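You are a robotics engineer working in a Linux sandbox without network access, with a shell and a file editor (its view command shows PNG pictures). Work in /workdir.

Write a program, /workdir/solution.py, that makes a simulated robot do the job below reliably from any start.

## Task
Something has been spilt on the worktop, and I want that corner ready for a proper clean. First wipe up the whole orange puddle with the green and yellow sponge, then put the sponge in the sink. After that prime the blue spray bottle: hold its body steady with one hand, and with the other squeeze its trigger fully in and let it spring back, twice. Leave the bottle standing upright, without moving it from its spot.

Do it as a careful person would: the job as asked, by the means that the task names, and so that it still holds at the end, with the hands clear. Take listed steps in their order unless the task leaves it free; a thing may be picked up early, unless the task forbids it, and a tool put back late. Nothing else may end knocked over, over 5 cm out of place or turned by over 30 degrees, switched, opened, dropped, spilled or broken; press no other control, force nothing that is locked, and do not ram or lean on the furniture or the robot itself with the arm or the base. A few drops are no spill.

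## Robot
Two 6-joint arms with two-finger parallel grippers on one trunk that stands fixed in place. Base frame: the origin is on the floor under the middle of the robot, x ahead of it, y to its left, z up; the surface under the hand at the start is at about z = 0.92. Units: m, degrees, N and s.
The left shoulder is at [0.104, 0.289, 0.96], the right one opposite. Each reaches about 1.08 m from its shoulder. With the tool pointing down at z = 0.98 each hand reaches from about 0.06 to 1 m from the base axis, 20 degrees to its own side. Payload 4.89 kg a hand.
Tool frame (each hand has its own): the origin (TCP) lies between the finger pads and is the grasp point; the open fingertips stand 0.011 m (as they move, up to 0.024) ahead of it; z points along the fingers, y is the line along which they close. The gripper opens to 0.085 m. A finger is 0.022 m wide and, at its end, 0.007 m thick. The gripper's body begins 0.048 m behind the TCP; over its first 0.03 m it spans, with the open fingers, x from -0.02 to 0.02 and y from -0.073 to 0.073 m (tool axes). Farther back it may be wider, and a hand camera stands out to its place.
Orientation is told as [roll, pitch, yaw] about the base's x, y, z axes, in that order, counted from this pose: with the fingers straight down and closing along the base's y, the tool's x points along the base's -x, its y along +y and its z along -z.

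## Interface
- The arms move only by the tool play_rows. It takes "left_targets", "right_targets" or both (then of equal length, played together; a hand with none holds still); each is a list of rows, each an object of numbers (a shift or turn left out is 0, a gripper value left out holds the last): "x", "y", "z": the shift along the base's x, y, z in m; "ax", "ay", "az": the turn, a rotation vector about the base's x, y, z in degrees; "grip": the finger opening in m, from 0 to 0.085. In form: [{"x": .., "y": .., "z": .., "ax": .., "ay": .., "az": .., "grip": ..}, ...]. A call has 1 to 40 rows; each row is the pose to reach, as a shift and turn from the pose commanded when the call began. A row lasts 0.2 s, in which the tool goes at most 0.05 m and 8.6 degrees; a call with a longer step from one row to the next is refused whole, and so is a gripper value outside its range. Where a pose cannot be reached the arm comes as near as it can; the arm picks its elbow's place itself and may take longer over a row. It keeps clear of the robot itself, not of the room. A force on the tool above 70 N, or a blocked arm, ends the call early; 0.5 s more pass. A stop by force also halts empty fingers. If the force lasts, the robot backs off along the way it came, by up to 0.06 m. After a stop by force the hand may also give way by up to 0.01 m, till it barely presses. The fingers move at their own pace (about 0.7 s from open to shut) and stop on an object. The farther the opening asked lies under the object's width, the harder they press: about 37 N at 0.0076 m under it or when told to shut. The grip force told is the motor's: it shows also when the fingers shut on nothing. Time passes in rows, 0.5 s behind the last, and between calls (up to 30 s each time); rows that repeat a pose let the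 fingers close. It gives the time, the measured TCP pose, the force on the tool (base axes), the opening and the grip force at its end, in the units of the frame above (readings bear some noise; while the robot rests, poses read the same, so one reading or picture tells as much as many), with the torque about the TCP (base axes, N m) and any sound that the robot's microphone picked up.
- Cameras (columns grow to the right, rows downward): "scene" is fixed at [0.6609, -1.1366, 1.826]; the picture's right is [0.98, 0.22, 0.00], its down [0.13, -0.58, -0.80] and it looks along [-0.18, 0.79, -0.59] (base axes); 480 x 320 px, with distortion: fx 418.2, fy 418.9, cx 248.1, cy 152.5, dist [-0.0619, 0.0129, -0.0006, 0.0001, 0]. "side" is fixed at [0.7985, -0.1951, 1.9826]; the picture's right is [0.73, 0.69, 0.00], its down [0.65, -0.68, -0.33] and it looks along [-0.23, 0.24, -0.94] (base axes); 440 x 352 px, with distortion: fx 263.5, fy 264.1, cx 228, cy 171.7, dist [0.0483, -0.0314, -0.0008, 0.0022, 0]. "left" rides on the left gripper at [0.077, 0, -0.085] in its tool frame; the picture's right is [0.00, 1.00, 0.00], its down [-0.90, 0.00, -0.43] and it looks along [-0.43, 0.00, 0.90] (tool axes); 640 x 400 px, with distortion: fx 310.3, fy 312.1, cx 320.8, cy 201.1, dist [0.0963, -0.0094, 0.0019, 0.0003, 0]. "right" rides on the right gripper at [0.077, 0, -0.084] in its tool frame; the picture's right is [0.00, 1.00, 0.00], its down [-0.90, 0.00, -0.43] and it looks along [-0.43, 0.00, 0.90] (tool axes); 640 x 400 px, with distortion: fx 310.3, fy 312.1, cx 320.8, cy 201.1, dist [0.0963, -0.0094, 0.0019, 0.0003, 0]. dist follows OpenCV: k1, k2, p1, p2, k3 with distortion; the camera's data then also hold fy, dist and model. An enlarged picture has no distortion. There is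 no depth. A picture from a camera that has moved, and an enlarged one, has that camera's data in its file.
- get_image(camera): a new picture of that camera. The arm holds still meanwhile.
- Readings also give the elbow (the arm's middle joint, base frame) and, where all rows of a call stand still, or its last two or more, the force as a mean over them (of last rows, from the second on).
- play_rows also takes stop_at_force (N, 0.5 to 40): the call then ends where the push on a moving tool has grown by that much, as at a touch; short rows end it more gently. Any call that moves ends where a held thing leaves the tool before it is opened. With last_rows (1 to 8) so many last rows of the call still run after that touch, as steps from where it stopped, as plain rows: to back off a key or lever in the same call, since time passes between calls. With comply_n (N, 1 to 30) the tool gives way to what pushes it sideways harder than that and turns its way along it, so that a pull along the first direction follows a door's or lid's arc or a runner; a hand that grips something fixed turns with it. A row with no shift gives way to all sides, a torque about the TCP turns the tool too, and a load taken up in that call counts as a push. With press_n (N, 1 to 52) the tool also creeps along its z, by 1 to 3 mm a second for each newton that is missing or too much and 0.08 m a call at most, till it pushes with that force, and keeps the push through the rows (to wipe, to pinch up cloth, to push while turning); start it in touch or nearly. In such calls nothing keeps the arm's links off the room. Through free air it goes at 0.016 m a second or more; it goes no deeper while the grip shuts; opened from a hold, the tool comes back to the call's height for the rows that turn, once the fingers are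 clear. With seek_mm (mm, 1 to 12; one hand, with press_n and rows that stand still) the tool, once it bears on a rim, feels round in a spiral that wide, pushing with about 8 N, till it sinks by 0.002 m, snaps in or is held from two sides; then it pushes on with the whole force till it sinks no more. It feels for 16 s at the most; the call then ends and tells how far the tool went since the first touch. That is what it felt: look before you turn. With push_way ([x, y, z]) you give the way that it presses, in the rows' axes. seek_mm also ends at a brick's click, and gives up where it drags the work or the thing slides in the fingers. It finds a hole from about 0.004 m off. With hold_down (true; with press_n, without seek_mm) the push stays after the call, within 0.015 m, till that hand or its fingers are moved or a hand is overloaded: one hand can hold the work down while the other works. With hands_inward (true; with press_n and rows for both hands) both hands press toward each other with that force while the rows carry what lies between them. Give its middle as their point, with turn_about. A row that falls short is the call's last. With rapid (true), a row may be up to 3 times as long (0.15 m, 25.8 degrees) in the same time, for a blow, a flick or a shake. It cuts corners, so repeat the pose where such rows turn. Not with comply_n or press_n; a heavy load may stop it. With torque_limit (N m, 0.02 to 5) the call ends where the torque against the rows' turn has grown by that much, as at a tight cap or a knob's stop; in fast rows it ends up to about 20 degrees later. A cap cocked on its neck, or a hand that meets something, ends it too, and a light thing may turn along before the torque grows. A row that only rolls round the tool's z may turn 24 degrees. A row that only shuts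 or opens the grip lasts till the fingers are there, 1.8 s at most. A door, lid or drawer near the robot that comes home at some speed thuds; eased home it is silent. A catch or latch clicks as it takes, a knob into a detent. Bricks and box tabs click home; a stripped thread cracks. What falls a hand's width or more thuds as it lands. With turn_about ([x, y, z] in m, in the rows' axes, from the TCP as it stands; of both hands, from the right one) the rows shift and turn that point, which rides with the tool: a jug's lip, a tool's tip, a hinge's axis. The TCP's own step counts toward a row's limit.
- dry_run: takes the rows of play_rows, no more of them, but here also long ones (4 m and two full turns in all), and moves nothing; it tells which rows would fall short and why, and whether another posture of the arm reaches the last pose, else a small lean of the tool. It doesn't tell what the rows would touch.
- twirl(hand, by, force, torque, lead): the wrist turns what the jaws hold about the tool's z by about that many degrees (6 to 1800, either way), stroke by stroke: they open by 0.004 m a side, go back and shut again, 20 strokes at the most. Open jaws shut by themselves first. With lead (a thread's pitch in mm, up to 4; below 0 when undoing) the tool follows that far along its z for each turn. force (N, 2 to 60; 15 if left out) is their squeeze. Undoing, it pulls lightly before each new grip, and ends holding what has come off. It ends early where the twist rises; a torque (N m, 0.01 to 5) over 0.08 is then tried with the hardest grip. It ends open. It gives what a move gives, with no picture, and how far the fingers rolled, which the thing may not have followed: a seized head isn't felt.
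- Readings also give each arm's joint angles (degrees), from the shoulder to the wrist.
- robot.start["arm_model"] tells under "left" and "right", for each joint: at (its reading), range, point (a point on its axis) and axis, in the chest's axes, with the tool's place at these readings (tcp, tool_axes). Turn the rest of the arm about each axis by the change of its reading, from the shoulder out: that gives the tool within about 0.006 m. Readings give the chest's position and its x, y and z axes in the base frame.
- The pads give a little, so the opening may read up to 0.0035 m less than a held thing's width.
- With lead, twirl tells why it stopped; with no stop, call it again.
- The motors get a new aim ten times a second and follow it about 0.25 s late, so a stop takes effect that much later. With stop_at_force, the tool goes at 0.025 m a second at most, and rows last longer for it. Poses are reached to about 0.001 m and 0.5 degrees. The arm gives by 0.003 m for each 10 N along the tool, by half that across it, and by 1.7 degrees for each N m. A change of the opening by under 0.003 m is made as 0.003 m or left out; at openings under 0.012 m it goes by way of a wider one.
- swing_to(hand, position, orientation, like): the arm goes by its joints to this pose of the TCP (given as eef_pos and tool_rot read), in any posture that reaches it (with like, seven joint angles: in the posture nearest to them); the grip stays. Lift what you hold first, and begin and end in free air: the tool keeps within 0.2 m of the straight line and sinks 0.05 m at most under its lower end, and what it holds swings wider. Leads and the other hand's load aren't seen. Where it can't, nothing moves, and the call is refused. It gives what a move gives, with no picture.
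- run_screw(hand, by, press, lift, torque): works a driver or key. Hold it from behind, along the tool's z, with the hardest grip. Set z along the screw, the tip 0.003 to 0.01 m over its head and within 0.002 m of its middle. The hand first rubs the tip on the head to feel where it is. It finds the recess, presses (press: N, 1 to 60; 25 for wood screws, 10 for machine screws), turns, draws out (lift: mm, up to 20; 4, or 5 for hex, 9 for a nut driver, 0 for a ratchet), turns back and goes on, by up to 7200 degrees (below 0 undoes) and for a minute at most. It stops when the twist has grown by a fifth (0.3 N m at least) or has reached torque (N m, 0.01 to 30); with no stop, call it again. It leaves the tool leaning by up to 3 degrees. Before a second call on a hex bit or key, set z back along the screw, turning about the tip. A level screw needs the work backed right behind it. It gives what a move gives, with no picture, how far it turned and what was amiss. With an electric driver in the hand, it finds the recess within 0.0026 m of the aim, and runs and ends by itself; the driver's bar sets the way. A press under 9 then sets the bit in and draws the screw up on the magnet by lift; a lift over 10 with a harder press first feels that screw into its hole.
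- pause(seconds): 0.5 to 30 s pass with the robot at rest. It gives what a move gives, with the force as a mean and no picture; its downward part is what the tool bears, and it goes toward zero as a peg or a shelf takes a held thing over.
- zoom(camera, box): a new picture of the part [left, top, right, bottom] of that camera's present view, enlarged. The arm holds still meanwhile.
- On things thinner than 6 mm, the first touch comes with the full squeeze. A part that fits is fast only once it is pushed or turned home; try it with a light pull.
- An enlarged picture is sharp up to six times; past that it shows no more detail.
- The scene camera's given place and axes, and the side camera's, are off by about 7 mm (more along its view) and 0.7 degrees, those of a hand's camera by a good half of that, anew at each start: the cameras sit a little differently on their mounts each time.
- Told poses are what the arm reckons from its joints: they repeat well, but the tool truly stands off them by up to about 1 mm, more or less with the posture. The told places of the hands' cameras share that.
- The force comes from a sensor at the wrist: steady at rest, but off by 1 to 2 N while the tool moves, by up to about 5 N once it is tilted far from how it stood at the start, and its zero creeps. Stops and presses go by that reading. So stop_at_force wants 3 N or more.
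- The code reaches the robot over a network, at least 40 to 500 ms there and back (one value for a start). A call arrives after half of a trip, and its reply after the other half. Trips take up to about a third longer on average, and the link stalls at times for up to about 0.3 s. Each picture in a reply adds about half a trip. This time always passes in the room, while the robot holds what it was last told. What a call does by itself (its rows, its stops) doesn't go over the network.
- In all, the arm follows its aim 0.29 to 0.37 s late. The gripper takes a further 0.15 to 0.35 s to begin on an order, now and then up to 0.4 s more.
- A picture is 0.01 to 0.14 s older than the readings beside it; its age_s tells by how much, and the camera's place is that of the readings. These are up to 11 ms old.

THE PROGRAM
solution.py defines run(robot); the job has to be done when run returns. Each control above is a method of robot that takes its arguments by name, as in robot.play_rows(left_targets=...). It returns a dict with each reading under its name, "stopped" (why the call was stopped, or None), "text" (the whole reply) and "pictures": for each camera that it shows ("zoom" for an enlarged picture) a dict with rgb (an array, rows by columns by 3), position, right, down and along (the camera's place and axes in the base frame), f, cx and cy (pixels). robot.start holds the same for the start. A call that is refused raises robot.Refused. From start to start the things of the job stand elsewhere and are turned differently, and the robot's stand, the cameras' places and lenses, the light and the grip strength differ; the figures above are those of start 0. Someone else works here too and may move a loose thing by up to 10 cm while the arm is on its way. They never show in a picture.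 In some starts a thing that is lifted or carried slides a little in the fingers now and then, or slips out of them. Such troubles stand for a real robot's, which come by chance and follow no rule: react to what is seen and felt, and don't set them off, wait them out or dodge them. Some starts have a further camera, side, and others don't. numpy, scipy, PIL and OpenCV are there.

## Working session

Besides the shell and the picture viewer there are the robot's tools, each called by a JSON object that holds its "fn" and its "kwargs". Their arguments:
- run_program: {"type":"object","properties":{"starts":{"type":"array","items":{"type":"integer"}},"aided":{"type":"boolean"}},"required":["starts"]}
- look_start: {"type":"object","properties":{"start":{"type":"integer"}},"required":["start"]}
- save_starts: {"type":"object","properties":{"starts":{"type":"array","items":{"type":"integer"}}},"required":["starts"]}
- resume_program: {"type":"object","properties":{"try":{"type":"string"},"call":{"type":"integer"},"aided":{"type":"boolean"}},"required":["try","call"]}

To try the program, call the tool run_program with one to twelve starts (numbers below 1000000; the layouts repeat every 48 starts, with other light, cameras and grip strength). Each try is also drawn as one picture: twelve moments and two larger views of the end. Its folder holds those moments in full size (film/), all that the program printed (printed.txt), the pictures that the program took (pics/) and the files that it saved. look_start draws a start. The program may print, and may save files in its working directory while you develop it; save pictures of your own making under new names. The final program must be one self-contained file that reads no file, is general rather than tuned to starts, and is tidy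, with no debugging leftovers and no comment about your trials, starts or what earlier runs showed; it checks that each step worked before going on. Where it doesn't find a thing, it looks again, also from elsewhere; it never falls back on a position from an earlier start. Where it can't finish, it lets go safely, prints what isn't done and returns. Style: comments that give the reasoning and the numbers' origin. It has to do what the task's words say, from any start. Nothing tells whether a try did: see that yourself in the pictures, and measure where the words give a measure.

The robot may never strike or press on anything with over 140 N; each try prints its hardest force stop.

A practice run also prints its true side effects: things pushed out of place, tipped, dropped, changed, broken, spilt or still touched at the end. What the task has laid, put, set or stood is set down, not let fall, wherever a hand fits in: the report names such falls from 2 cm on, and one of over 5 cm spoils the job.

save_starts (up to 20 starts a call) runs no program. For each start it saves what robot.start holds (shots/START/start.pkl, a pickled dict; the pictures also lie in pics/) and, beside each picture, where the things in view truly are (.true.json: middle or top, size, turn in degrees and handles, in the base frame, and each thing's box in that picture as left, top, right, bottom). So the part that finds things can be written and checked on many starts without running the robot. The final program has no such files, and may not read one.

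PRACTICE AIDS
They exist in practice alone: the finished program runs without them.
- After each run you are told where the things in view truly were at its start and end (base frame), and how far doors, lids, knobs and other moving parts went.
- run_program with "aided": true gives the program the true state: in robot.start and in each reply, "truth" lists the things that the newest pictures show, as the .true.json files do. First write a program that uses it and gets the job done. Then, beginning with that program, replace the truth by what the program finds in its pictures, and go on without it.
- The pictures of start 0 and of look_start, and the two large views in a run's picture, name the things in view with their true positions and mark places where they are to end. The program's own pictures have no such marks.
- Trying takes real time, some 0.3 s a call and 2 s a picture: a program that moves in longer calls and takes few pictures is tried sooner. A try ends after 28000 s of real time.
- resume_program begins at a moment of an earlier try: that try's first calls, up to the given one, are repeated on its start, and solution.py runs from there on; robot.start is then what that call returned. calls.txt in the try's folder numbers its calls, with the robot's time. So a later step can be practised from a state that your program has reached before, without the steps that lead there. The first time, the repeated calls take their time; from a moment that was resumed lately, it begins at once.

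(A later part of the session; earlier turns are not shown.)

```bash
cd /workdir; cat runs/010_start0/log.txt | cut -c1-520
```

```text
left [-33.2, 11.4, 92.0, 30.0, 37.2, -166.8]
{'stopped': None, 'text': 'every row is in reach', 'every row is in reach': '', 'truth': [{'name': 'sponge', 'centre': [0.408, 0.108, 0.936], 'corners': [[0.46, 0.124, 0.923], [0.413, 0.162, 0.923], [0.356, 0.092, 0.949], [0.403, 0.054, 0.923]], 'top_z': 0.952}, {'name': 'sink', 'top': [0.614, -0.253, 0.736], 'size': [0.44, 0.34], 'yaw': -90.0}, {'name': 'glass cleaner spray', 'centre': [0.541, 0.221, 1.055], 'size': [0.111, 0.058, 0.27], 'yaw': -3.0, 'tilt': 0, 'foot_top_z': [0.92, 1.19]}, {'name': 'glass cleaner 
24 0 [58.6305, 44.7125, 81.46, 173.0349, 143.4974, 36.9871] (np.float64(0.05), 2, 0, 'trunk', np.float64(0.07), 1, 0) every row is in reach
24 0.03 [60.682, 42.4143, 83.2411, 170.5345, 144.9702, 39.4311] (np.float64(0.027), 2, 0, 'trunk', np.float64(0.059), 1, 0) every row is in reach
24 0.06 [62.7933, 40.1914, 84.7232, 167.5579, 146.4309, 42.1371] (np.float64(0.009), 2, 0, 'trunk', np.float64(0.051), 1, 0) every row is in reach
24 0.09 [64.9604, 38.0462, 85.9008, 164.0718, 147.864, 45.1346] (np.float64(-0.004), 2, 0, 'trunk', np.float64(0.048), 1, 0) right hand would fall short: row 7 (row 7: the arm would meet the robot's body; short by 0.012 m and 2.0 degrees; no clear posture reaches the last pose from here; it does with the tool turned by [1.0, 15.0, 0.0] degrees about the base axes)
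24 0.12 [67.1785, 35.9853, 86.7622, 160.0408, 149.2516, 48.4529] (np.float64(-0.009), 2, 0, 'trunk', np.float64(0.05), 1, 0) right hand would fall short: row 7 (row 7: the arm would meet the robot's body; short by 0.023 m and 3.0 degrees; no clear posture reaches the last pose from here; it does with the tool turned by [1.0, 15.0, 0.0] degrees about the base axes)
24 0.15 [69.4419, 34.0204, 87.2894, 155.4302, 150.5733, 52.1194] (np.float64(-0.009), 2, 0, 'trunk', np.float64(0.056), 1, 0) right hand would fall short: row 7 (row 7: the arm would meet the robot's body; short by 0.034 m and 5.0 degrees; no clear posture reaches the last pose from here; it does with the tool turned by [1.0, 15.0, 0.0] degrees about the base axes)
40 0 [56.0532, 38.4462, 79.6072, 149.5554, 131.071, 46.991] (np.float64(0.079), 2, 0, 'trunk', np.float64(0.081), 1, 0) every row is in reach
40 0.03 [57.7, 36.05, 80.2943, 146.5961, 131.9162, 48.878] (np.float64(0.058), 2, 0, 'trunk', np.float64(0.076), 1, 0) every row is in reach
40 0.06 [59.3918, 33.7938, 80.6512, 143.3562, 132.7516, 50.8684] (np.float64(0.04), 2, 0, 'trunk', np.float64(0.074), 1, 0) every row is in reach
40 0.09 [61.1272, 31.6914, 80.6742, 139.8423, 133.5716, 52.9652] (np.float64(0.023), 2, 0, 'trunk', np.float64(0.076), 1, 0) every row is in reach
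40 0.12 [62.9041, 29.7578, 80.3583, 136.0614, 134.3704, 55.1707] (np.float64(0.012), 2, 0, 'trunk', np.float64(0.08), 1, 0) every row is in reach
40 0.15 [64.72, 28.0096, 79.6967, 132.0213, 135.1417, 57.486] (np.float64(0.006), 2, 0, 'trunk', np.float64(0.087), 1, 0) right hand would fall short: row 7 (row 7: the arm would meet the other arm; short by 0.014 m and 2.0 degrees; no clear posture reaches the last pose from here; it does with the tool turned by [7.0, 10.0, 8.0] degrees about the base axes)
(np.float64(0.031), 4, 4, 'trunk', np.float64(0.065), 1, 0) every row is in reach
(np.float64(0.016), 3, 4, 'trunk', np.float64(0.096), 0, 2) every row is in reach
(np.float64(0.067), 3, 1, 'trunk', np.float64(0.092), 1, 0) every row is in reach
(np.float64(0.026), 3, 4, 'trunk', np.float64(0.096), 0, 2) every row is in reach
(np.float64(0.012), 3, 1, 'trunk', np.float64(0.052), 2, 1) right hand would fall short: row 1 (row 1: the arm would meet the other arm; short by 0.022 m and 2.0 degrees; no clear posture reaches the last pose from here; it does with the tool turned by [3.0, 28.0, 11.0] degrees about the base axes)
(np.float64(0.0), 3, 0, 'trunk', np.float64(0.096), 0, 2) every row is in reach
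(np.float64(0.026), 2, 1, 'trunk', np.float64(0.072), 1, 0) every row is in reach
(np.float64(0.028), 3, 3, 'trunk', np.float64(0.079), 1, 0) every row is in reach
(np.float64(0.036), 4, 4, 'trunk', np.float64(0.096), 0, 2) every row is in reach
(np.float64(0.033), 2, 0, 'trunk', np.float64(0.096), 0, 2) right hand would fall short: row 1 (row 1: the arm would meet the robot's body; short by 0.031 m and 5.0 degrees; another posture of the arm reaches the last pose)
(np.float64(0.067), 4, 4, 'trunk', np.float64(0.096), 0, 2) every row is in reach
(np.float64(0.056), 2, 0, 'trunk', np.float64(0.08), 1, 0) right hand would fall short: row 1 (row 1: the arm would meet the robot's body; short by 0.06 m and 11.0 degrees; no clear posture reaches the last pose from here; it does with the tool turned by [-6.0, 2.0, -14.0] degrees about the base axes)
(np.float64(0.046), 2, 1, 'trunk', np.float64(0.085), 1, 1) every row is in reach
(np.float64(0.059), 2, 1, 'trunk', np.float64(0.093), 1, 0) right hand would fall short: row 1 (row 1: the arm would meet the robot's body; short by 0.038 m and 7.0 degrees; no clear posture reaches the last pose from here; it does with the tool turned by [5.0, 14.0, 0.0] degrees about the base axes)
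(np.float64(0.05), 3, 0, 'trunk', np.float64(0.096), 0, 2) every row is in reach
(np.float64(-0.0), 2, 1, 'trunk', np.float64(0.093), 1, 1) right hand would fall short: row 1 (row 1: the arm would meet the other arm; short by 0.022 m and 3.0 degrees; no clear posture reaches the last pose from here; it does with the tool turned by [6.0, 11.0, 8.0] degrees about the base axes)
(np.float64(0.116), 2, 1, 'trunk', np.float64(0.02), 2, 1) every row is in reach
(np.float64(-0.004), 3, 1, 'trunk', np.float64(0.096), 0, 2) right hand would fall short: row 1 (row 1: the arm would meet the other arm; short by 0.05 m and 6.0 degrees; no clear posture reaches the last pose from here)
(np.float64(0.002), 3, 4, 'trunk', np.float64(0.096), 0, 2) every row is in reach
(np.float64(0.013), 2, 0, 'trunk', np.float64(0.076), 1, 0) right hand would fall short: row 1 (row 1: the arm would meet the other arm; short by 0.021 m and 2.0 degrees; no clear posture reaches the last pose from here; it does with the tool turned by [4.0, 13.0, 6.0] degrees about the base axes)
(np.float64(0.068), 3, 1, 'trunk', np.float64(0.096), 0, 2) every row is in reach
(np.float64(0.026), 4, 4, 'trunk', np.float64(0.096), 0, 2) every row is in reach
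(np.float64(0.024), 3, 0, 'trunk', np.float64(0.095), 1, 0) right hand would fall short: row 1 (row 1: the arm would meet the other arm; short by 0.099 m and 4.0 degrees; no clear posture reaches the last pose from here; it does with the tool turned by [-11.0, 1.0, 10.0] degrees about the base axes)
(np.float64(0.02), 3, 0, 'trunk', np.float64(0.071), 1, 0) every row is in reach
(np.float64(0.055), 3, 4, 'trunk', np.float64(0.085), 1, 0) every row is in reach
(np.float64(0.019), 2, 1, 'trunk', np.float64(0.061), 1, 0) right hand would fall short: row 1 (row 1: the arm would meet the other arm; short by 0.04 m and 2.0 degrees; no clear posture reaches the last pose from here; it does with the tool turned by [8.0, 12.0, 5.0] degrees about the base axes)
(np.float64(0.004), 2, 0, 'trunk', np.float64(0.051), 1, 0) right hand would fall short: row 1 (row 1: the arm would meet the other arm; short by 0.051 m and 3.0 degrees; no clear posture reaches the last pose from here; it does with the tool turned by [1.0, 14.0, 6.0] degrees about the base axes)
(np.float64(0.052), 2, 1, 'trunk', np.float64(0.085), 1, 1) every row is in reach
(np.float64(0.024), 3, 4, 'trunk', np.float64(0.096), 0, 2) every row is in reach
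(np.float64(0.061), 2, 0, 'trunk', np.float64(0.066), 1, 0) every row is in reach
(np.float64(0.025), 4, 0, 'trunk', np.float64(0.096), 0, 2) every row is in reach
(np.float64(0.033), 4, 0, 'trunk', np.float64(0.09), 1, 1) every row is in reach
(np.float64(-0.0), 2, 0, 'trunk', np.float64(0.069), 1, 0) every row is in reach
(np.float64(0.038), 2, 0, 'trunk', np.float64(0.072), 1, 0) every row is in reach
(np.float64(0.018), 3, 0, 'trunk', np.float64(0.096), 0, 2) right hand would fall short: row 1 (row 1: the arm would meet the other arm; short by 0.004 m and 0.0 degrees; no clear posture reaches the last pose from here; it does with the tool turned by [1.0, 14.0, 6.0] degrees about the base axes)
(np.float64(0.033), 3, 0, 'trunk', np.float64(0.074), 1, 0) every row is in reach
(np.float64(0.029), 4, 1, 'trunk', np.float64(0.096), 0, 2) right hand would fall short: row 1 (row 1: the arm would meet the other arm; short by 0.007 m and 0.0 degrees; no clear posture reaches the last pose from here; it does with the tool turned by [0.0, 8.0, 13.0] degrees about the base axes)
(np.float64(0.029), 4, 0, 'trunk', np.float64(0.086), 1, 1) every row is in reach
(np.float64(0.054), 3, 0, 'trunk', np.float64(0.096), 0, 2) every row is in reach
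(np.float64(0.069), 4, 0, 'trunk', np.float64(0.096), 0, 2) every row is in reach
```

```bash
cd /workdir && wc -l src/*.py dev/*.py && cat src/a_model.py
```

```text
   239 src/a_model.py
   389 src/b_vision.py
   202 src/c_rig.py
   554 src/d_job.py
    62 dev/common.py
    82 dev/fake.py
     8 dev/sheet.py
    11 dev/spy.py
    35 dev/t1.py
    53 dev/t2.py
    34 dev/t3.py
    17 dev/t4.py
    29 dev/t5.py
    14 dev/t6.py
    40 dev/t7.py
    30 dev/t8.py
    24 dev/v.py
    26 dev/x1.py
    24 dev/x2.py
    31 dev/x3.py
    11 dev/x4.py
    36 dev/x5.py
    47 dev/x_log.py
    17 dev/x_util.py
  2015 total
"""Wipe up the puddle, put the sponge in the sink and prime the spray bottle.

The hand cameras find the sink, the bottle, the sponge and the puddle by fitting
models to their pictures. Each grip and each way of an arm is chosen anew with a
model of the arms and the room. Whatever comes other than planned raises Surprise:
the hands then draw back, look again and take the work up where it stands.
"""
import copy

import cv2
import numpy as np
from scipy.spatial.transform import Rotation

# ------------------------------------------------------------------ measures
TOP = 0.92                      # height of the worktop, from the task
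UP = np.array([0.0, 0.0, 1.0])
HANDS = ("left", "right")
OTHER = {"left": "right", "right": "left"}
OPEN = 0.085                    # widest opening of the fingers

# The sponge, the bottle and the sink were measured in rectified pictures.
SPONGE = np.array([0.090, 0.060, 0.032])    # length, width, thickness
BASIN = np.array([0.183, 0.234])            # half of the opening along x and y
RIM = np.array([0.2125, 0.265])             # half of the rim round it
BASIN_FLOOR = TOP - 0.184
# The bottle's own frame: origin under the neck, x along the nozzle, z up.
# Body and neck: height, half width (along x), half thickness (along y).
PROFILE = np.array([
    (0.000, 0.048, 0.025), (0.006, 0.052, 0.028), (0.098, 0.052, 0.028),
    (0.110, 0.049, 0.027), (0.120, 0.045, 0.025), (0.140, 0.034, 0.020),
    (0.160, 0.023, 0.017), (0.172, 0.016, 0.015), (0.182, 0.0125, 0.0125),
    (0.206, 0.0125, 0.0125), (0.207, 0.0155, 0.0155), (0.225, 0.0155, 0.0155)])
HEAD_BOX = ((-0.039, -0.013, 0.225), (0.058, 0.013, 0.270))
TRIGGER_BOX = ((0.033, -0.008, 0.200), (0.047, 0.008, 0.245))

# What the arms keep away from, counted from the middle of the sink (which is
# found anew each time): low corner and high corner of a box.
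FRONT_EDGE, BACK_WALL, SIDE_WALL = -0.30, 0.33, 1.055
FITTINGS = np.array([
    ((BACK_WALL, -3, 0), (3, 3, 3)),                    # tiled wall
    ((-3, SIDE_WALL, 0), (3, 3, 3)),                    # side wall
    ((-0.75, 1.01, 1.24), (-0.60, 1.06, 1.42)),         # hook on the side wall
    ((-0.65, 1.02, 1.58), (-0.25, 1.06, 2.20)),         # picture frame
    ((0.10, 0.82, TOP), (0.33, 1.06, 1.00)),            # wire basket
    ((0.20, 0.84, TOP), (0.33, 0.91, 1.145)),           # cans in the basket
    ((0.13, 0.22, TOP), (0.33, 0.41, 1.055)),           # china duck
    ((0.23, 0.34, TOP), (0.33, 0.43, 1.10)),            # hand soap
    ((0.20, 0.12, TOP), (0.33, 0.24, 0.95)),            # soap saucer
    ((0.13, -0.11, TOP), (0.33, 0.09, 1.235)),          # tap
    ((0.10, -0.56, TOP), (0.33, -0.27, 1.12)),          # toothbrush caddy
    ((-0.155, -0.015, 0), (-0.085, 0.055, 0.765))])     # plug lying in the sink
# The robot's own mast, head and shelf, in the base frame.
TRUNK = np.array([
    ((-0.11, -0.03, 0.0), (-0.04, 0.03, 1.50)),
    ((-0.13, -0.09, 1.46), (0.05, 0.09, 1.62)),
    ((-0.11, -0.57, 0.0), (0.22, 0.57, 0.80))])
# Till the bottle is found, all the air up to the top of the tap counts as taken.
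UNSEEN = np.array([((0.30, -3, 0), (3, 3, 1.235))])


class Trouble(Exception):
    """The job cannot go on."""


class Surprise(Trouble):
    """Something came other than planned; a fresh look may help."""


# ------------------------------------------------------------------ geometry
def unit(v):
    return v / np.linalg.norm(v, axis=-1, keepdims=True)


def heading(degrees):
    a = np.radians(degrees)
    return np.array([np.cos(a), np.sin(a), 0.0])


def bearing(v):
    return float(np.degrees(np.arctan2(v[1], v[0])))


def wrap(degrees, period=360.0):
    return (degrees + period / 2) % period - period / 2


def yawed(degrees):
    return np.column_stack([heading(degrees), heading(degrees + 90), UP])


def aim(azimuth, dip):
    """Tool axes for fingers that point along the azimuth, dip degrees under
    the level, and close level; the camera hangs on the near, lower side."""
    z = np.cos(np.radians(dip)) * heading(azimuth) - np.sin(np.radians(dip)) * UP
    y = heading(azimuth + 90)
    return np.column_stack([np.cross(y, z), y, z])


def box_distance(points, low, high):
    out = np.maximum(np.asarray(low) - points, points - np.asarray(high))
    return np.linalg.norm(np.maximum(out, 0), axis=-1) + np.minimum(out.max(axis=-1), 0)


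def bottle_distance(points, bottle):
    """Distance of points from the bottle, whose pose is (x, y, yaw)."""
    p = (points - [bottle[0], bottle[1], TOP]) @ yawed(bottle[2])
    wide, thick = (np.interp(p[..., 2], PROFILE[:, 0], PROFILE[:, i]) for i in (1, 2))
    side = np.hypot(np.maximum(abs(p[..., 0]) - wide + thick, 0), p[..., 1]) - thick
    # Over the sloping shoulder a level gap counts only by the slope's cosine.
    side = np.where(p[..., 2] > 0.10, 0.88 * side, side)
    body = np.where(p[..., 2] > 0.225, np.hypot(np.maximum(side, 0), p[..., 2] - 0.225), side)
    return np.minimum(body, np.minimum(box_distance(p, *HEAD_BOX), box_distance(p, *TRIGGER_BOX)))


def worktop_distance(points, sink):
    """Distance of points from the worktop with the basin let into it."""
    over = points[..., 2] - TOP
    inside = (BASIN - abs(points[..., :2] - sink)).min(axis=-1)
    free = np.maximum(np.maximum(inside, sink[0] + FRONT_EDGE - points[..., 0]), 0)
    rim = np.where(free > 0, np.hypot(free, np.maximum(over, 0)), over)
    return np.where(inside > 0, np.minimum(rim, points[..., 2] - BASIN_FLOOR), rim)


# ---------------------------------------------------------------- arm model
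UPPER_ARM, FOREARM, WRIST, HAND, FINGER = range(5)      # a load counts with the fingers


def hand_balls(opening):
    """The gripper as balls (x, y, z, radius, part) in the tool frame, from the
    task's figures and from pictures taken with the other hand."""
    ahead = 0.013 * (1 - (opening / OPEN) ** 2)     # the tips advance as they shut
    body = [(0.080, 0, -0.095, 0.021), (0.052, 0, -0.112, 0.012),       # camera
            (-0.038, 0, -0.100, 0.026)]                                 # box opposite
    body += [(0, 0, z, 0.040) for z in (-0.120, -0.145, -0.170, -0.195)]
    fingers = []
    for s in (-1, 1):
        body += [(0, s * 0.018, -0.068, 0.022), (0, s * 0.056, -0.080, 0.018),
                 (0, s * (0.040 + opening / 5), -0.058 + ahead, 0.019)]
        fingers += [(0, s * (opening / 2 + 0.016), -0.038 + ahead, 0.016),
                    (0, s * (opening / 2 + 0.003), -0.017 + ahead, 0.011),
                    (0, s * (opening / 2 + 0.003), ahead, 0.011)]
    return np.array([ball + (HAND,) for ball in body] + [ball + (FINGER,) for ball in fingers])


class Arm:
    """Closed-form kinematics of one arm. Joint vectors hold the six joints
    that move, in degrees, as the readings count them."""
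    MOVING = [0, 1, 3, 4, 5, 6]
    # Link lengths and side offsets, as read from robot.start["arm_model"].
    UPPER, FORE, LINK, TOOL = 0.425, 0.392, 0.100, 0.242
    OUT_UPPER, OUT_FORE, OUT_WRIST = 0.138, 0.007, 0.134

    def __init__(self, hand, start):
        model = start["arm_model"][hand]
        self.side = 1.0 if hand == "right" else -1.0
        self.base = np.array(start["chest position"]) + model["point"][0]
        self.range = np.array(model["range"])[self.MOVING]

    def frames(self, q):
        """Joint places and axes for an array of joint vectors."""
        a = np.radians(np.atleast_2d(q))[:, :, None]
        turn = self.side * a[:, 0]
        ahead = np.hstack([np.cos(turn), np.sin(turn), 0 * turn])
        inward = self.side * np.cross(UP, ahead)
        upper = np.sin(a[:, 1]) * ahead + np.cos(a[:, 1]) * UP
        fore = np.sin(a[:, 1] + a[:, 2]) * ahead + np.cos(a[:, 1] + a[:, 2]) * UP
        pitch = a[:, 1] + a[:, 2] - a[:, 3]
        link = np.cos(pitch) * ahead - np.sin(pitch) * UP
        z = np.cos(a[:, 4]) * inward - np.sin(a[:, 4]) * (np.sin(pitch) * ahead + np.cos(pitch) * UP)
        x = -np.cos(a[:, 5]) * link - self.side * np.sin(a[:, 5]) * np.cross(z, link)
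        elbow = self.base + self.UPPER * upper + self.OUT_FORE * inward
        wrist1 = elbow + self.FORE * fore
        wrist2 = wrist1 + (self.OUT_WRIST - self.OUT_FORE) * inward
        wrist3 = wrist2 + self.LINK * link
        return dict(inward=inward, upper=upper, fore=fore, link=link, elbow=elbow, wrist1=wrist1,
                    wrist2=wrist2, wrist3=wrist3, tcp=wrist3 + self.TOOL * z,
                    axes=np.stack([x, np.cross(z, x), z], axis=-1))

    def forward(self, q):
        f = self.frames(q)
        return f["tcp"], f["axes"]

    def inverse(self, tcp, axes):
        """Joints for a pose with the elbow up and the wrist as at the start,
        or None where it is out of reach, at a joint's end or near a singular
        posture (where a small step of the tool would swing the arm)."""
        z = axes[:, 2]
        centre = tcp - self.TOOL * z - self.base
        reach = np.hypot(centre[0], centre[1])
        if reach < self.OUT_WRIST + 0.04:
            return None
        turn = bearing(centre) - np.degrees(np.arcsin(self.side * self.OUT_WRIST / reach))
        ahead = heading(turn)
        inward = self.side * heading(turn + 90)
        bend = np.arccos(np.clip(z @ inward, -1, 1))
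        if abs(np.sin(bend)) < 0.25:
            return None
        pitch = np.arctan2(-z @ ahead, -z[2])
        link = np.cos(pitch) * ahead - np.sin(pitch) * UP
        wrist = centre - self.LINK * link
        out, high = wrist @ ahead, wrist[2]
        cosine = (out ** 2 + high ** 2 - self.UPPER ** 2 - self.FORE ** 2) / (2 * self.UPPER * self.FORE)
        if abs(cosine) > 0.985:
            return None
        elbow = np.arccos(cosine)
        lift = np.arctan2(out, high) - np.arctan2(self.FORE * np.sin(elbow), self.UPPER + self.FORE * cosine)
        roll = self.side * np.arctan2(-axes[:, 0] @ np.cross(z, link), -axes[:, 0] @ link)
        q = np.degrees([0, lift, elbow, lift + elbow - pitch, bend, roll])
        q[0] = self.side * wrap(turn)
        q[3] = wrap(q[3] - 100) + 100
        return q if np.all((q > self.range[:, 0] + 4) & (q < self.range[:, 1] - 4)) else None

    def balls(self, q, hand):
        """The arm as balls for an array of joint vectors: centres, radii and
        parts. The radii are the links' as seen in pictures, rounded up."""
        f = self.frames(q)
        n, z = f["inward"], f["axes"][:, :, 2]
        tubes = [(self.base + 0 * n, n, -0.01, 0.15, 0.064, UPPER_ARM),
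                 (self.base + self.OUT_UPPER * n, f["upper"], 0.06, 0.40, 0.053, UPPER_ARM),
                 (f["elbow"], n, 0.01, 0.15, 0.062, FOREARM),
                 (f["elbow"], f["fore"], 0.06, 0.36, 0.043, FOREARM),
                 (f["wrist1"], n, -0.025, 0.09, 0.044, WRIST),
                 (f["wrist2"], f["link"], -0.022, 0.06, 0.043, WRIST),
                 (f["wrist3"], z, -0.025, 0.015, 0.043, WRIST)]
        centres, radii, parts = [], [], []
        for origin, way, first, last, radius, part in tubes:
            steps = np.linspace(first, last, int((last - first) / 0.04) + 2)
            centres.append(origin[:, None] + steps[:, None] * way[:, None])
            radii += [radius] * len(steps)
            parts += [part] * len(steps)
        centres.append(f["tcp"][:, None] + hand[:, :3] @ f["axes"].transpose(0, 2, 1))
        return np.hstack(centres), np.r_[radii, hand[:, 3]], np.r_[parts, hand[:, 4]]


def gap_between(a, b):
    """Least gap between two sets of balls, for each posture of the first."""
    (ca, ra), (cb, rb) = a, b
    square = (ca ** 2).sum(-1)[..., None] + (cb ** 2).sum(-1)[..., None, :] - 2 * ca @ np.swapaxes(cb, -1, -2)
    return (np.sqrt(np.maximum(square, 0)) - ra[:, None] - rb).min(axis=(-1, -2))
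```

```bash
cd /workdir && cat src/b_vision.py
```

```text
# ------------------------------------------------------------------- vision
class View:
    """One picture: its camera's geometry and its pixels sorted by colour."""

    def __init__(self, picture):
        self.origin = np.array(picture["position"], float)
        self.axes = np.column_stack([picture[name] for name in ("right", "down", "along")])
        self.focal = np.array([picture["f"], picture.get("fy", picture["f"])])
        self.centre = np.array([picture["cx"], picture["cy"]])
        self.lens = np.array(picture.get("dist", np.zeros(5)), float)
        self.size = np.array(picture["rgb"].shape[1::-1])
        # Logs of red and blue over green do not change with the light's strength.
        # The 6 keeps the grain of black pixels from passing for a colour.
        level = np.log(cv2.GaussianBlur(picture["rgb"].astype(np.float32), (0, 0), 0.8) + 6)
        self.light = level.mean(axis=2)
        red, blue = level[..., 0] - level[..., 1], level[..., 2] - level[..., 1]
        # Most of the room is grey: that tells the camera's colour cast.
        grey = (abs(red) < 0.3) & (abs(blue) < 0.35) & (self.light >= np.median(self.light))
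        if grey.any():
            red, blue = red - np.median(red[grey]), blue - np.median(blue[grey])
        # The bounds lie in the gaps between the clusters that the colours form.
        self.red = red
        self.blue = (blue > 0.36) & (red < -0.08) & (blue > -0.6 * red)
        self.teal = (red < -0.30) & (blue > 0.22 * red) & (blue < 0.15 - 0.3 * red) & ~self.blue
        self.green = (red < -0.25) & (blue < 0.25 * red - 0.06)
        self.yellow = (blue < -0.42) & (red < -0.42 * blue) & ~self.green
        self.dark = level.max(axis=2) < np.log(20)
        self.free = np.ones(red.shape, bool)    # what no arm or other known thing hides

    def project(self, points):
        """Pixels of points; those far outside the picture are drawn in to its surroundings."""
        p = (points - self.origin) @ self.axes
        flat = p[..., :2] / np.maximum(p[..., 2:], 0.005)
        x, y = flat[..., 0], flat[..., 1]
        k1, k2, p1, p2, k3 = self.lens
        square = np.minimum(x * x + y * y, 2.0)     # the lens model holds within the picture only
        bent = flat * (1 + square * (k1 + square * (k2 + square * k3)))[..., None]
        skew = np.stack([2 * p1 * x * y + p2 * (square + 2 * x * x), 2 * p2 * x * y + p1 * (square + 2 * y * y)], -1)
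        pixels = self.centre + self.focal * (bent + skew * (square < 2.0)[..., None])
        return np.where(p[..., 2:] > 0, np.clip(pixels, -2e4, 2e4), -2e4)

    def rays(self, pixels):
        matrix = np.array([[self.focal[0], 0, self.centre[0]], [0, self.focal[1], self.centre[1]], [0, 0, 1]])
        flat = cv2.undistortPoints(np.asarray(pixels, float).reshape(-1, 1, 2), matrix, self.lens)[:, 0]
        return unit(np.c_[flat, np.ones(len(flat))] @ self.axes.T)

    def behind_balls(self, centres, radii):
        """This view less the pixels that look at any of these balls."""
        coarse = self.size // 4
        grid = np.stack(np.meshgrid(*(4 * np.arange(n) + 1.5 for n in coarse)), -1)
        offsets = centres - self.origin
        square = (offsets ** 2).sum(axis=1) - radii ** 2
        outside = square > 0.02 ** 2        # leaves out the camera's own housing
        hit = (self.rays(grid) @ offsets[outside].T > np.sqrt(square[outside])).any(axis=1)
        return self.without(hit.reshape(coarse[::-1]), 0)

    def behind(self, pieces, margin):
        """This view less the pixels that look at any of these convex pieces."""
        window, kinds = self.draw(pieces)
        mask = np.zeros(self.free.shape)
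        mask[window] = kinds
        return self.without(mask, margin)

    def carried(self, start, end):
        """The view's geometry once its hand has gone from one pose to another."""
        view, turn = copy.copy(self), end[1] @ start[1].T
        view.origin, view.axes = end[0] + turn @ (self.origin - start[0]), turn @ self.axes
        return view

    def without(self, mask, margin):
        view = copy.copy(self)
        mask = cv2.resize(mask.astype(np.uint8), self.size, interpolation=cv2.INTER_NEAREST)
        view.free = self.free & ~grow(mask, margin)
        return view

    def sample(self, image, points):
        """An image's values at points, and which of the points are in sight."""
        pixels = np.rint(self.project(points)).astype(int)
        column, row = np.clip(pixels, 0, self.size - 1).T
        seen = ((pixels >= 0) & (pixels < self.size)).all(axis=-1).T & self.free[row, column]
        return image[row, column].T, seen.T

    def draw(self, pieces):
        """Paint convex pieces (kind, corner points), the farthest first. Gives
        the part of the picture that they fall in and the kinds there."""
        pixels = self.project(np.vstack([points for _, points in pieces]))
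        low = np.clip(np.floor(pixels.min(axis=0)), 0, self.size - 1).astype(int)
        high = np.clip(np.ceil(pixels.max(axis=0)), 0, self.size - 1).astype(int) + 1
        canvas = np.zeros((high - low)[::-1], np.uint8)
        outlines = np.split(np.rint(16 * (pixels - low)).astype(np.int32), np.cumsum([len(p) for _, p in pieces]))
        distances = [np.linalg.norm(points.mean(axis=0) - self.origin) for _, points in pieces]
        for index in np.argsort(distances)[::-1]:
            if outlines[index].min() > -16 * 1e4:       # else it lies behind the camera
                cv2.fillConvexPoly(canvas, cv2.convexHull(outlines[index]), pieces[index][0], shift=4)
        return np.s_[low[1]:high[1], low[0]:high[0]], canvas


def grow(mask, radius):
    disc = cv2.getStructuringElement(cv2.MORPH_ELLIPSE, (2 * radius + 1,) * 2)
    return cv2.dilate(mask.astype(np.uint8), disc) > 0


def corners(low, high):
    return np.array(np.meshgrid(*zip(low, high))).reshape(3, -1).T


def hoops(profile):
    """Points round the bottle at these rows of its profile. The section is
    between an ellipse and a rectangle."""
    angle = np.linspace(0, 2 * np.pi, 20, endpoint=False)
    points = []
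    for height, wide, thick in profile:
        power = 1 - 0.3 * min((wide - thick) / 0.015, 1)
        x, y = (np.sign(v) * abs(v) ** power for v in (np.cos(angle), np.sin(angle)))
        points.append(np.c_[wide * x, thick * y, np.full(20, height)])
    return np.vstack(points)


def slab(outline, half):
    """Corner points of an outline (x, z in mm) that is twice half thick."""
    return np.array([(x, y, z) for x, z in outline for y in (-half, half)]) / 1000


BLUE, MIXED, TEAL, WHITE = 1, 2, 3, 4
BODY = [(MIXED, hoops(PROFILE[0:3])), (BLUE, hoops(PROFILE[2:7])), (BLUE, hoops(PROFILE[6:8])),
        (BLUE, hoops(PROFILE[7:9])), (BLUE, hoops(PROFILE[8:10])), (TEAL, hoops(PROFILE[10:12])),
        (TEAL, hoops([(0.225, 0.010, 0.010), (0.238, 0.010, 0.010)])),
        (WHITE, slab([(-39, 228), (-31, 263), (-24, 267), (-18, 238), (-33, 225)], 12)),
        (WHITE, slab([(-24, 267), (44, 270), (45, 251), (12, 240), (-18, 238)], 12)),
        (TEAL, slab([(45, 251), (58, 251), (58, 267), (45, 267)], 8))]
TRIGGER = [slab([(40, 245), (47, 218), (39, 218), (33, 245)], 7), slab([(47, 218), (44, 200), (38, 200), (39, 218)], 7)]
PIVOT = np.array([0.036, 0.0, 0.248])
STROKE = 20.0       # degrees that the trigger turns till it is fully in


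def bottle_pieces(bottle, pressed=0.0):
    turn = Rotation.from_euler("y", pressed, degrees=True).as_matrix()
    pieces = BODY + [(TEAL, PIVOT + (points - PIVOT) @ turn.T) for points in TRIGGER]
    axes, foot = yawed(bottle[2]), np.array([bottle[0], bottle[1], TOP])
    return [(kind, foot + points @ axes.T) for kind, points in pieces]


class Match:
    """How well a model's outline covers the colours that it should. Each
    view brings a table: what each pixel counts for each kind of piece."""

    def __init__(self, views, table, near):
        self.views = views
        self.tables = [np.stack([np.zeros(view.free.shape)] + table(view)).astype(np.float32) * view.free
                       for view in views]
        # A pixel counts by its area at the thing, in square cm.
        self.areas = [(100 * np.linalg.norm(view.origin - near) / view.focal[0]) ** 2 for view in views]

    def __call__(self, pieces):
        total = 0.0
        for view, table, area in zip(self.views, self.tables, self.areas):
            window, kinds = view.draw(pieces)
            total += area * float(np.take_along_axis(table[(slice(None),) + window], kinds[None], axis=0).sum())
        return total

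    def share(self, pieces, kind):
        """Of the model's pieces of one kind: how much has the right colour where
        it is in sight and lit, and how many square cm that is judged on."""
        right = judged = 1e-9
        for view, table, area in zip(self.views, self.tables, self.areas):
            window, kinds = view.draw(pieces)
            part = (kinds == kind) & view.free[window] & ~view.dark[window]
            right += area * (part & (table[kind][window] > 0)).sum()
            judged += area * part.sum()
        return right / judged, judged


def climb(score, start, steps, rounds):
    """Pattern search: the best point near start, and its score."""
    point, steps, best = np.array(start, float), np.array(steps, float), score(start)
    moves = np.vstack([np.eye(len(point)), -np.eye(len(point))])
    for _ in range(rounds):
        for _ in range(12):
            before = best
            for move in moves * steps:
                value = score(point + move)
                if value > best:
                    point, best = point + move, value
            if best == before:
                break
        steps = steps / 2
    return point, best


def mounting_error(view, tcp, axes):
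    """How far a hand's camera sits from where it is said to, in the tool frame.
    The open pads are in each of its pictures, and their place is known: the
    shift is sought that lays their edges, each light on one side and dark on
    the other, on the picture's. None where they do not show clearly."""
    half, tip, rear, face, step = 0.0115, 0.010, -0.0285, OPEN / 2, 0.0008
    pairs = []
    for s in (-1, 1):
        for z in np.linspace(rear + 0.002, tip - 0.004, 14):    # along the dark face
            pairs += [((half, s * (face + step), z), (half - step, s * face, z)),
                      ((-half - step, s * face, z), (-half + step, s * face, z))]
        for x in np.linspace(0.004 - half, half - 0.004, 10):   # its tip
            pairs.append(((x, s * face, tip + 1.5 * step), (x, s * face, tip - 1.5 * step)))
        for y in face + np.linspace(0.001, 0.005, 6):           # the rear of the lit side
            pairs.append(((half, s * y, rear + step), (half, s * y, rear - step)))
    points = np.reshape(pairs, (-1, 3))

    def score(shifts):
        pixels = view.project(tcp + (points - np.reshape(shifts, (-1, 1, 3))) @ axes.T).astype(np.float32)
        light = cv2.remap(view.light, pixels, None, cv2.INTER_LINEAR, borderMode=cv2.BORDER_REPLICATE)
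        return np.tanh((light[:, 0::2] - light[:, 1::2]) / 0.6).mean(axis=1).squeeze()

    # Three to four times the error that the task states, most along the view.
    shifts = np.mgrid[-13:14, -11:12, -16:17].reshape(3, -1).T / 1000
    shift, value = climb(score, shifts[np.argmax(score(shifts))], [0.0005] * 3, 2)
    return shift if value > 0.5 else None


def plane(x_from, x_to, y_from, y_to, pitch):
    """A grid of points at the height of the worktop."""
    x, y = np.meshgrid(np.arange(x_from, x_to, pitch), np.arange(y_from, y_to, pitch), indexing="ij")
    return np.stack([x, y, np.full(x.shape, TOP)], axis=-1)


def find_sink(views):
    """Middle of the sink, or None: where the four edges of its opening and of
    the rim round it all lie on steps of the brightness."""
    pitch = 0.002
    grid = plane(0.15, 1.15, -0.8, 0.4, pitch)
    sides = np.zeros((4,) + grid.shape[:2], np.float32)
    for view in views:
        light, seen = view.sample(view.light, grid)
        light, seen = cv2.GaussianBlur(light, (0, 0), 1.2), ~grow(~seen, 4)
        for across in (0, 1):
            step, along = np.gradient(light, axis=across), abs(np.gradient(light, axis=1 - across))
            length = int(1.8 * BASIN[1 - across] / pitch)
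            box = (length, 1) if across == 0 else (1, length)
            for way, sign in enumerate((-1, 1)):    # it is darker inside the opening than on the rim
                inner = cv2.blur(np.clip(sign * step - along, 0, 0.08) * seen, box) / 0.08
                outer = cv2.blur(np.clip(abs(step) - along, 0, 0.04) * seen, box) / 0.04
                inner, outer = (np.roll(edge, -sign * int(round(half[across] / pitch)), axis=across)
                                for edge, half in ((inner, BASIN), (outer, RIM)))
                sides[2 * across + way] += cv2.GaussianBlur(inner + 0.5 * outer, (0, 0), 1.0)
    row, column = np.unravel_index(np.sqrt(sides + 0.02).sum(axis=0).argmax(), grid.shape[:2])
    # A clear side scores about 1; one of the four may be hidden.
    return grid[row, column, :2] if np.sort(sides[:, row, column])[1] > 0.35 else None


def bottle_table(view):
    ours = view.blue | view.teal
    against = np.where(view.dark, -0.2, -1.0)           # black pixels tell little
    return [np.where(view.blue, 1.0, np.where(view.teal, 0.0, against)),
            np.where(ours, 1.0, 0.25 * against),        # the labels bear white and yellow too
            np.where(view.teal, 2.0, np.where(view.blue, 0.0, against)),
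            np.where(ours, -1.0, np.where(view.dark, -0.3, 0.0))]


def follow_bottle(views, guess, turn=8.0):
    """The pose (x, y, yaw) of the upright bottle near a guess, or None if it
    does not stand there. With turn 0 the yaw is kept."""
    match = Match(views, bottle_table, np.r_[guess[:2], TOP + 0.15])
    pose = climb(lambda pose: match(bottle_pieces(pose)), guess, (0.004, 0.004, turn), 4)[0]
    share, judged = match.share(bottle_pieces(pose), BLUE)
    return pose if share > 0.75 and judged > 6 else None


def find_bottle(views, sink, lead=5.0):
    """The pose of the upright bottle anywhere on the worktop, or None. Its front
    counts as found where it fits better than its back by lead square cm."""
    places = plane(sink[0] + FRONT_EDGE, sink[0] + BACK_WALL, sink[1], sink[1] + SIDE_WALL, 0.01).reshape(-1, 3)
    taken = box_distance(places[:, None] - np.r_[sink, 0], FITTINGS[:, 0], FITTINGS[:, 1]).min(axis=1)
    places = places[taken > 0.02]
    # Nothing else is blue from 0.1 to 0.2 m over the worktop in every view.
    votes = 0
    for view in views:
        blue, seen = view.sample(grow(view.blue, 1), places[:, None] + UP * np.arange(0.10, 0.205, 0.01)[:, None])
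        votes = votes + (seen * (blue - 0.3)).sum(axis=1)
    place = places[np.argmax(votes)]
    match = Match(views, bottle_table, place + 0.15 * UP)

    def score(pose):
        return match(bottle_pieces(pose))

    rough = climb(score, max(((*place[:2], yaw) for yaw in range(0, 180, 30)), key=score), (0.01, 0.01, 20), 2)[0]
    best = max((rough + (0, 0, turn) for turn in range(0, 360, 20)), key=score)
    # The body is alike from both ends: only the trigger and the nozzle tell the front.
    fits = sorted((climb(score, best + (0, 0, turn), (0.004, 0.004, 8), 2) for turn in (0, 180)), key=lambda f: f[1])
    return follow_bottle(views, fits[1][0]) if fits[1][1] - fits[0][1] >= lead else None


def trigger_angle(view, bottle):
    """How far the trigger stands in, in degrees, or None if it does not show."""
    pose = follow_bottle([view], bottle, turn=0)
    if pose is None:
        return None
    match = Match([view], lambda view: [np.where(view.teal, 1.0, np.where(view.dark, 0.0, -0.5))] * 4,
                  np.r_[pose[:2], TOP + 0.22])
    scores = {angle: match(bottle_pieces(pose, angle)[-2:]) for angle in range(-4, 26, 2)}
    angle = max(scores, key=scores.get)
    return angle if scores[angle] > 0.5 else None


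class Sponge:
    """The sponge at rest: the middle of its underside, the way that its longer
    level side points, and its length, width and height as it lies."""

    def __init__(self, foot, yaw, size):
        self.foot, self.yaw, self.size = np.array(foot, float), yaw, np.array(size)

    def pieces(self):
        half = self.size / 2
        cut = [corners((-x, -y, 0), (x, y, self.size[2]))       # its corners are rounded
               for x, y in ((half[0], half[1] - 0.004), (half[0] - 0.004, half[1]))]
        return [(1, self.foot + np.vstack(cut) @ yawed(self.yaw).T)]


def find_sponge(views, sink):
    """The sponge, on the worktop or in the sink and on whichever face, or None."""
    places = plane(sink[0] + FRONT_EDGE, sink[0] + BACK_WALL, sink[1] - 0.4, sink[1] + SIDE_WALL, 0.005)
    in_basin = (abs(places[..., :2] - sink) < BASIN).all(axis=-1)
    places[in_basin, 2] = BASIN_FLOOR
    votes = np.zeros(in_basin.shape)
    for view in views:
        ours, seen = view.sample(view.green | view.yellow, places + 0.02 * UP)
        # The basin's floor is in sight only through its opening.
        through = places + (view.origin - places) * (TOP - BASIN_FLOOR) / (view.origin[2] - BASIN_FLOOR)
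        seen &= ~in_basin | (abs(through[..., :2] - sink) < BASIN).all(axis=-1)
        votes += seen * (ours - 0.2)
    place = places[np.unravel_index(cv2.blur(votes, (11, 11)).argmax(), votes.shape)]
    match = Match(views, lambda view: [np.where(view.green | view.yellow, 1.0, np.where(view.dark, -0.1, -1.0))], place)
    fits = []
    for order, odds in (([0, 1, 2], 1.0), ([0, 2, 1], 0.9), ([1, 2, 0], 0.8)):      # flat is likeliest
        def lying(pose):
            return Sponge((pose[0], pose[1], place[2]), pose[2], SPONGE[order])

        def score(pose):
            return match(lying(pose).pieces())

        seed = max(((place[0], place[1], yaw) for yaw in range(0, 180, 20)), key=score)
        pose, value = climb(score, seed, (0.008, 0.008, 12), 5)
        fits.append((odds * value, lying(pose)))
    sponge = max(fits, key=lambda fit: fit[0])[1]
    share, judged = match.share(sponge.pieces(), 1)
    return sponge if share > 0.7 and judged > 15 else None


class Spill:
    """A map of the worktop left of the sink: where it is orange, and where it
    has been seen since it was last wiped."""
    PITCH = 0.002

    def __init__(self, sink):
        self.sink = sink
        self.cells = plane(sink[0] + FRONT_EDGE + 0.015, sink[0] + BACK_WALL - 0.03,
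                           sink[1] + RIM[1] + 0.01, sink[1] + SIDE_WALL - 0.03, self.PITCH)
        self.orange, self.seen, self.site = (np.zeros(self.cells.shape[:2], bool) for _ in range(3))

    def around(self, mask, distance):
        return grow(mask, int(round(distance / self.PITCH)))

    def take_in(self, view, bottle):
        """Enter what a view shows. The puddle is about 0.3 redder than the
        worktop (in the log of red over green), and a shadow up to 0.1."""
        boxes = [(1, corners(*box) + np.r_[self.sink, 0]) for box in FITTINGS[4:-1]]
        view = view.behind(boxes + bottle_pieces(bottle), 1).without(view.blue | view.teal, 1)
        view = view.without(cv2.medianBlur((view.green | view.yellow).astype(np.uint8), 5), 4)
        red, seen = view.sample(cv2.blur(view.red, (3, 3)), self.cells)
        if seen.any():
            self.orange |= seen & (red - np.median(red[seen]) > 0.17)
            self.seen |= seen

    def tidy(self):
        """Keep the patches that belong to the puddle, and widen its site to them."""
        count, labels, stats, _ = cv2.connectedComponentsWithStats(self.orange.astype(np.uint8))
        areas = np.r_[0, stats[1:, cv2.CC_STAT_AREA]] * self.PITCH ** 2
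        near = self.site
        if not near.any() and areas.max() > 0.02 ** 2:
            near = self.around(labels == areas.argmax(), 0.05)
        # Specks under 4 by 4 mm are the camera's grain.
        self.orange = np.isin(labels, [i for i in np.unique(labels[near]) if areas[i] > 0.004 ** 2])
        self.site |= self.around(self.orange, 0.02)

    def unseen(self, bottle):
        """The cells of the site that a camera could show but has not."""
        return self.site & ~self.seen & (bottle_distance(self.cells + 0.01 * UP, bottle) > 0.006)

    def forget(self):
        self.orange[:], self.seen[:] = False, False
```

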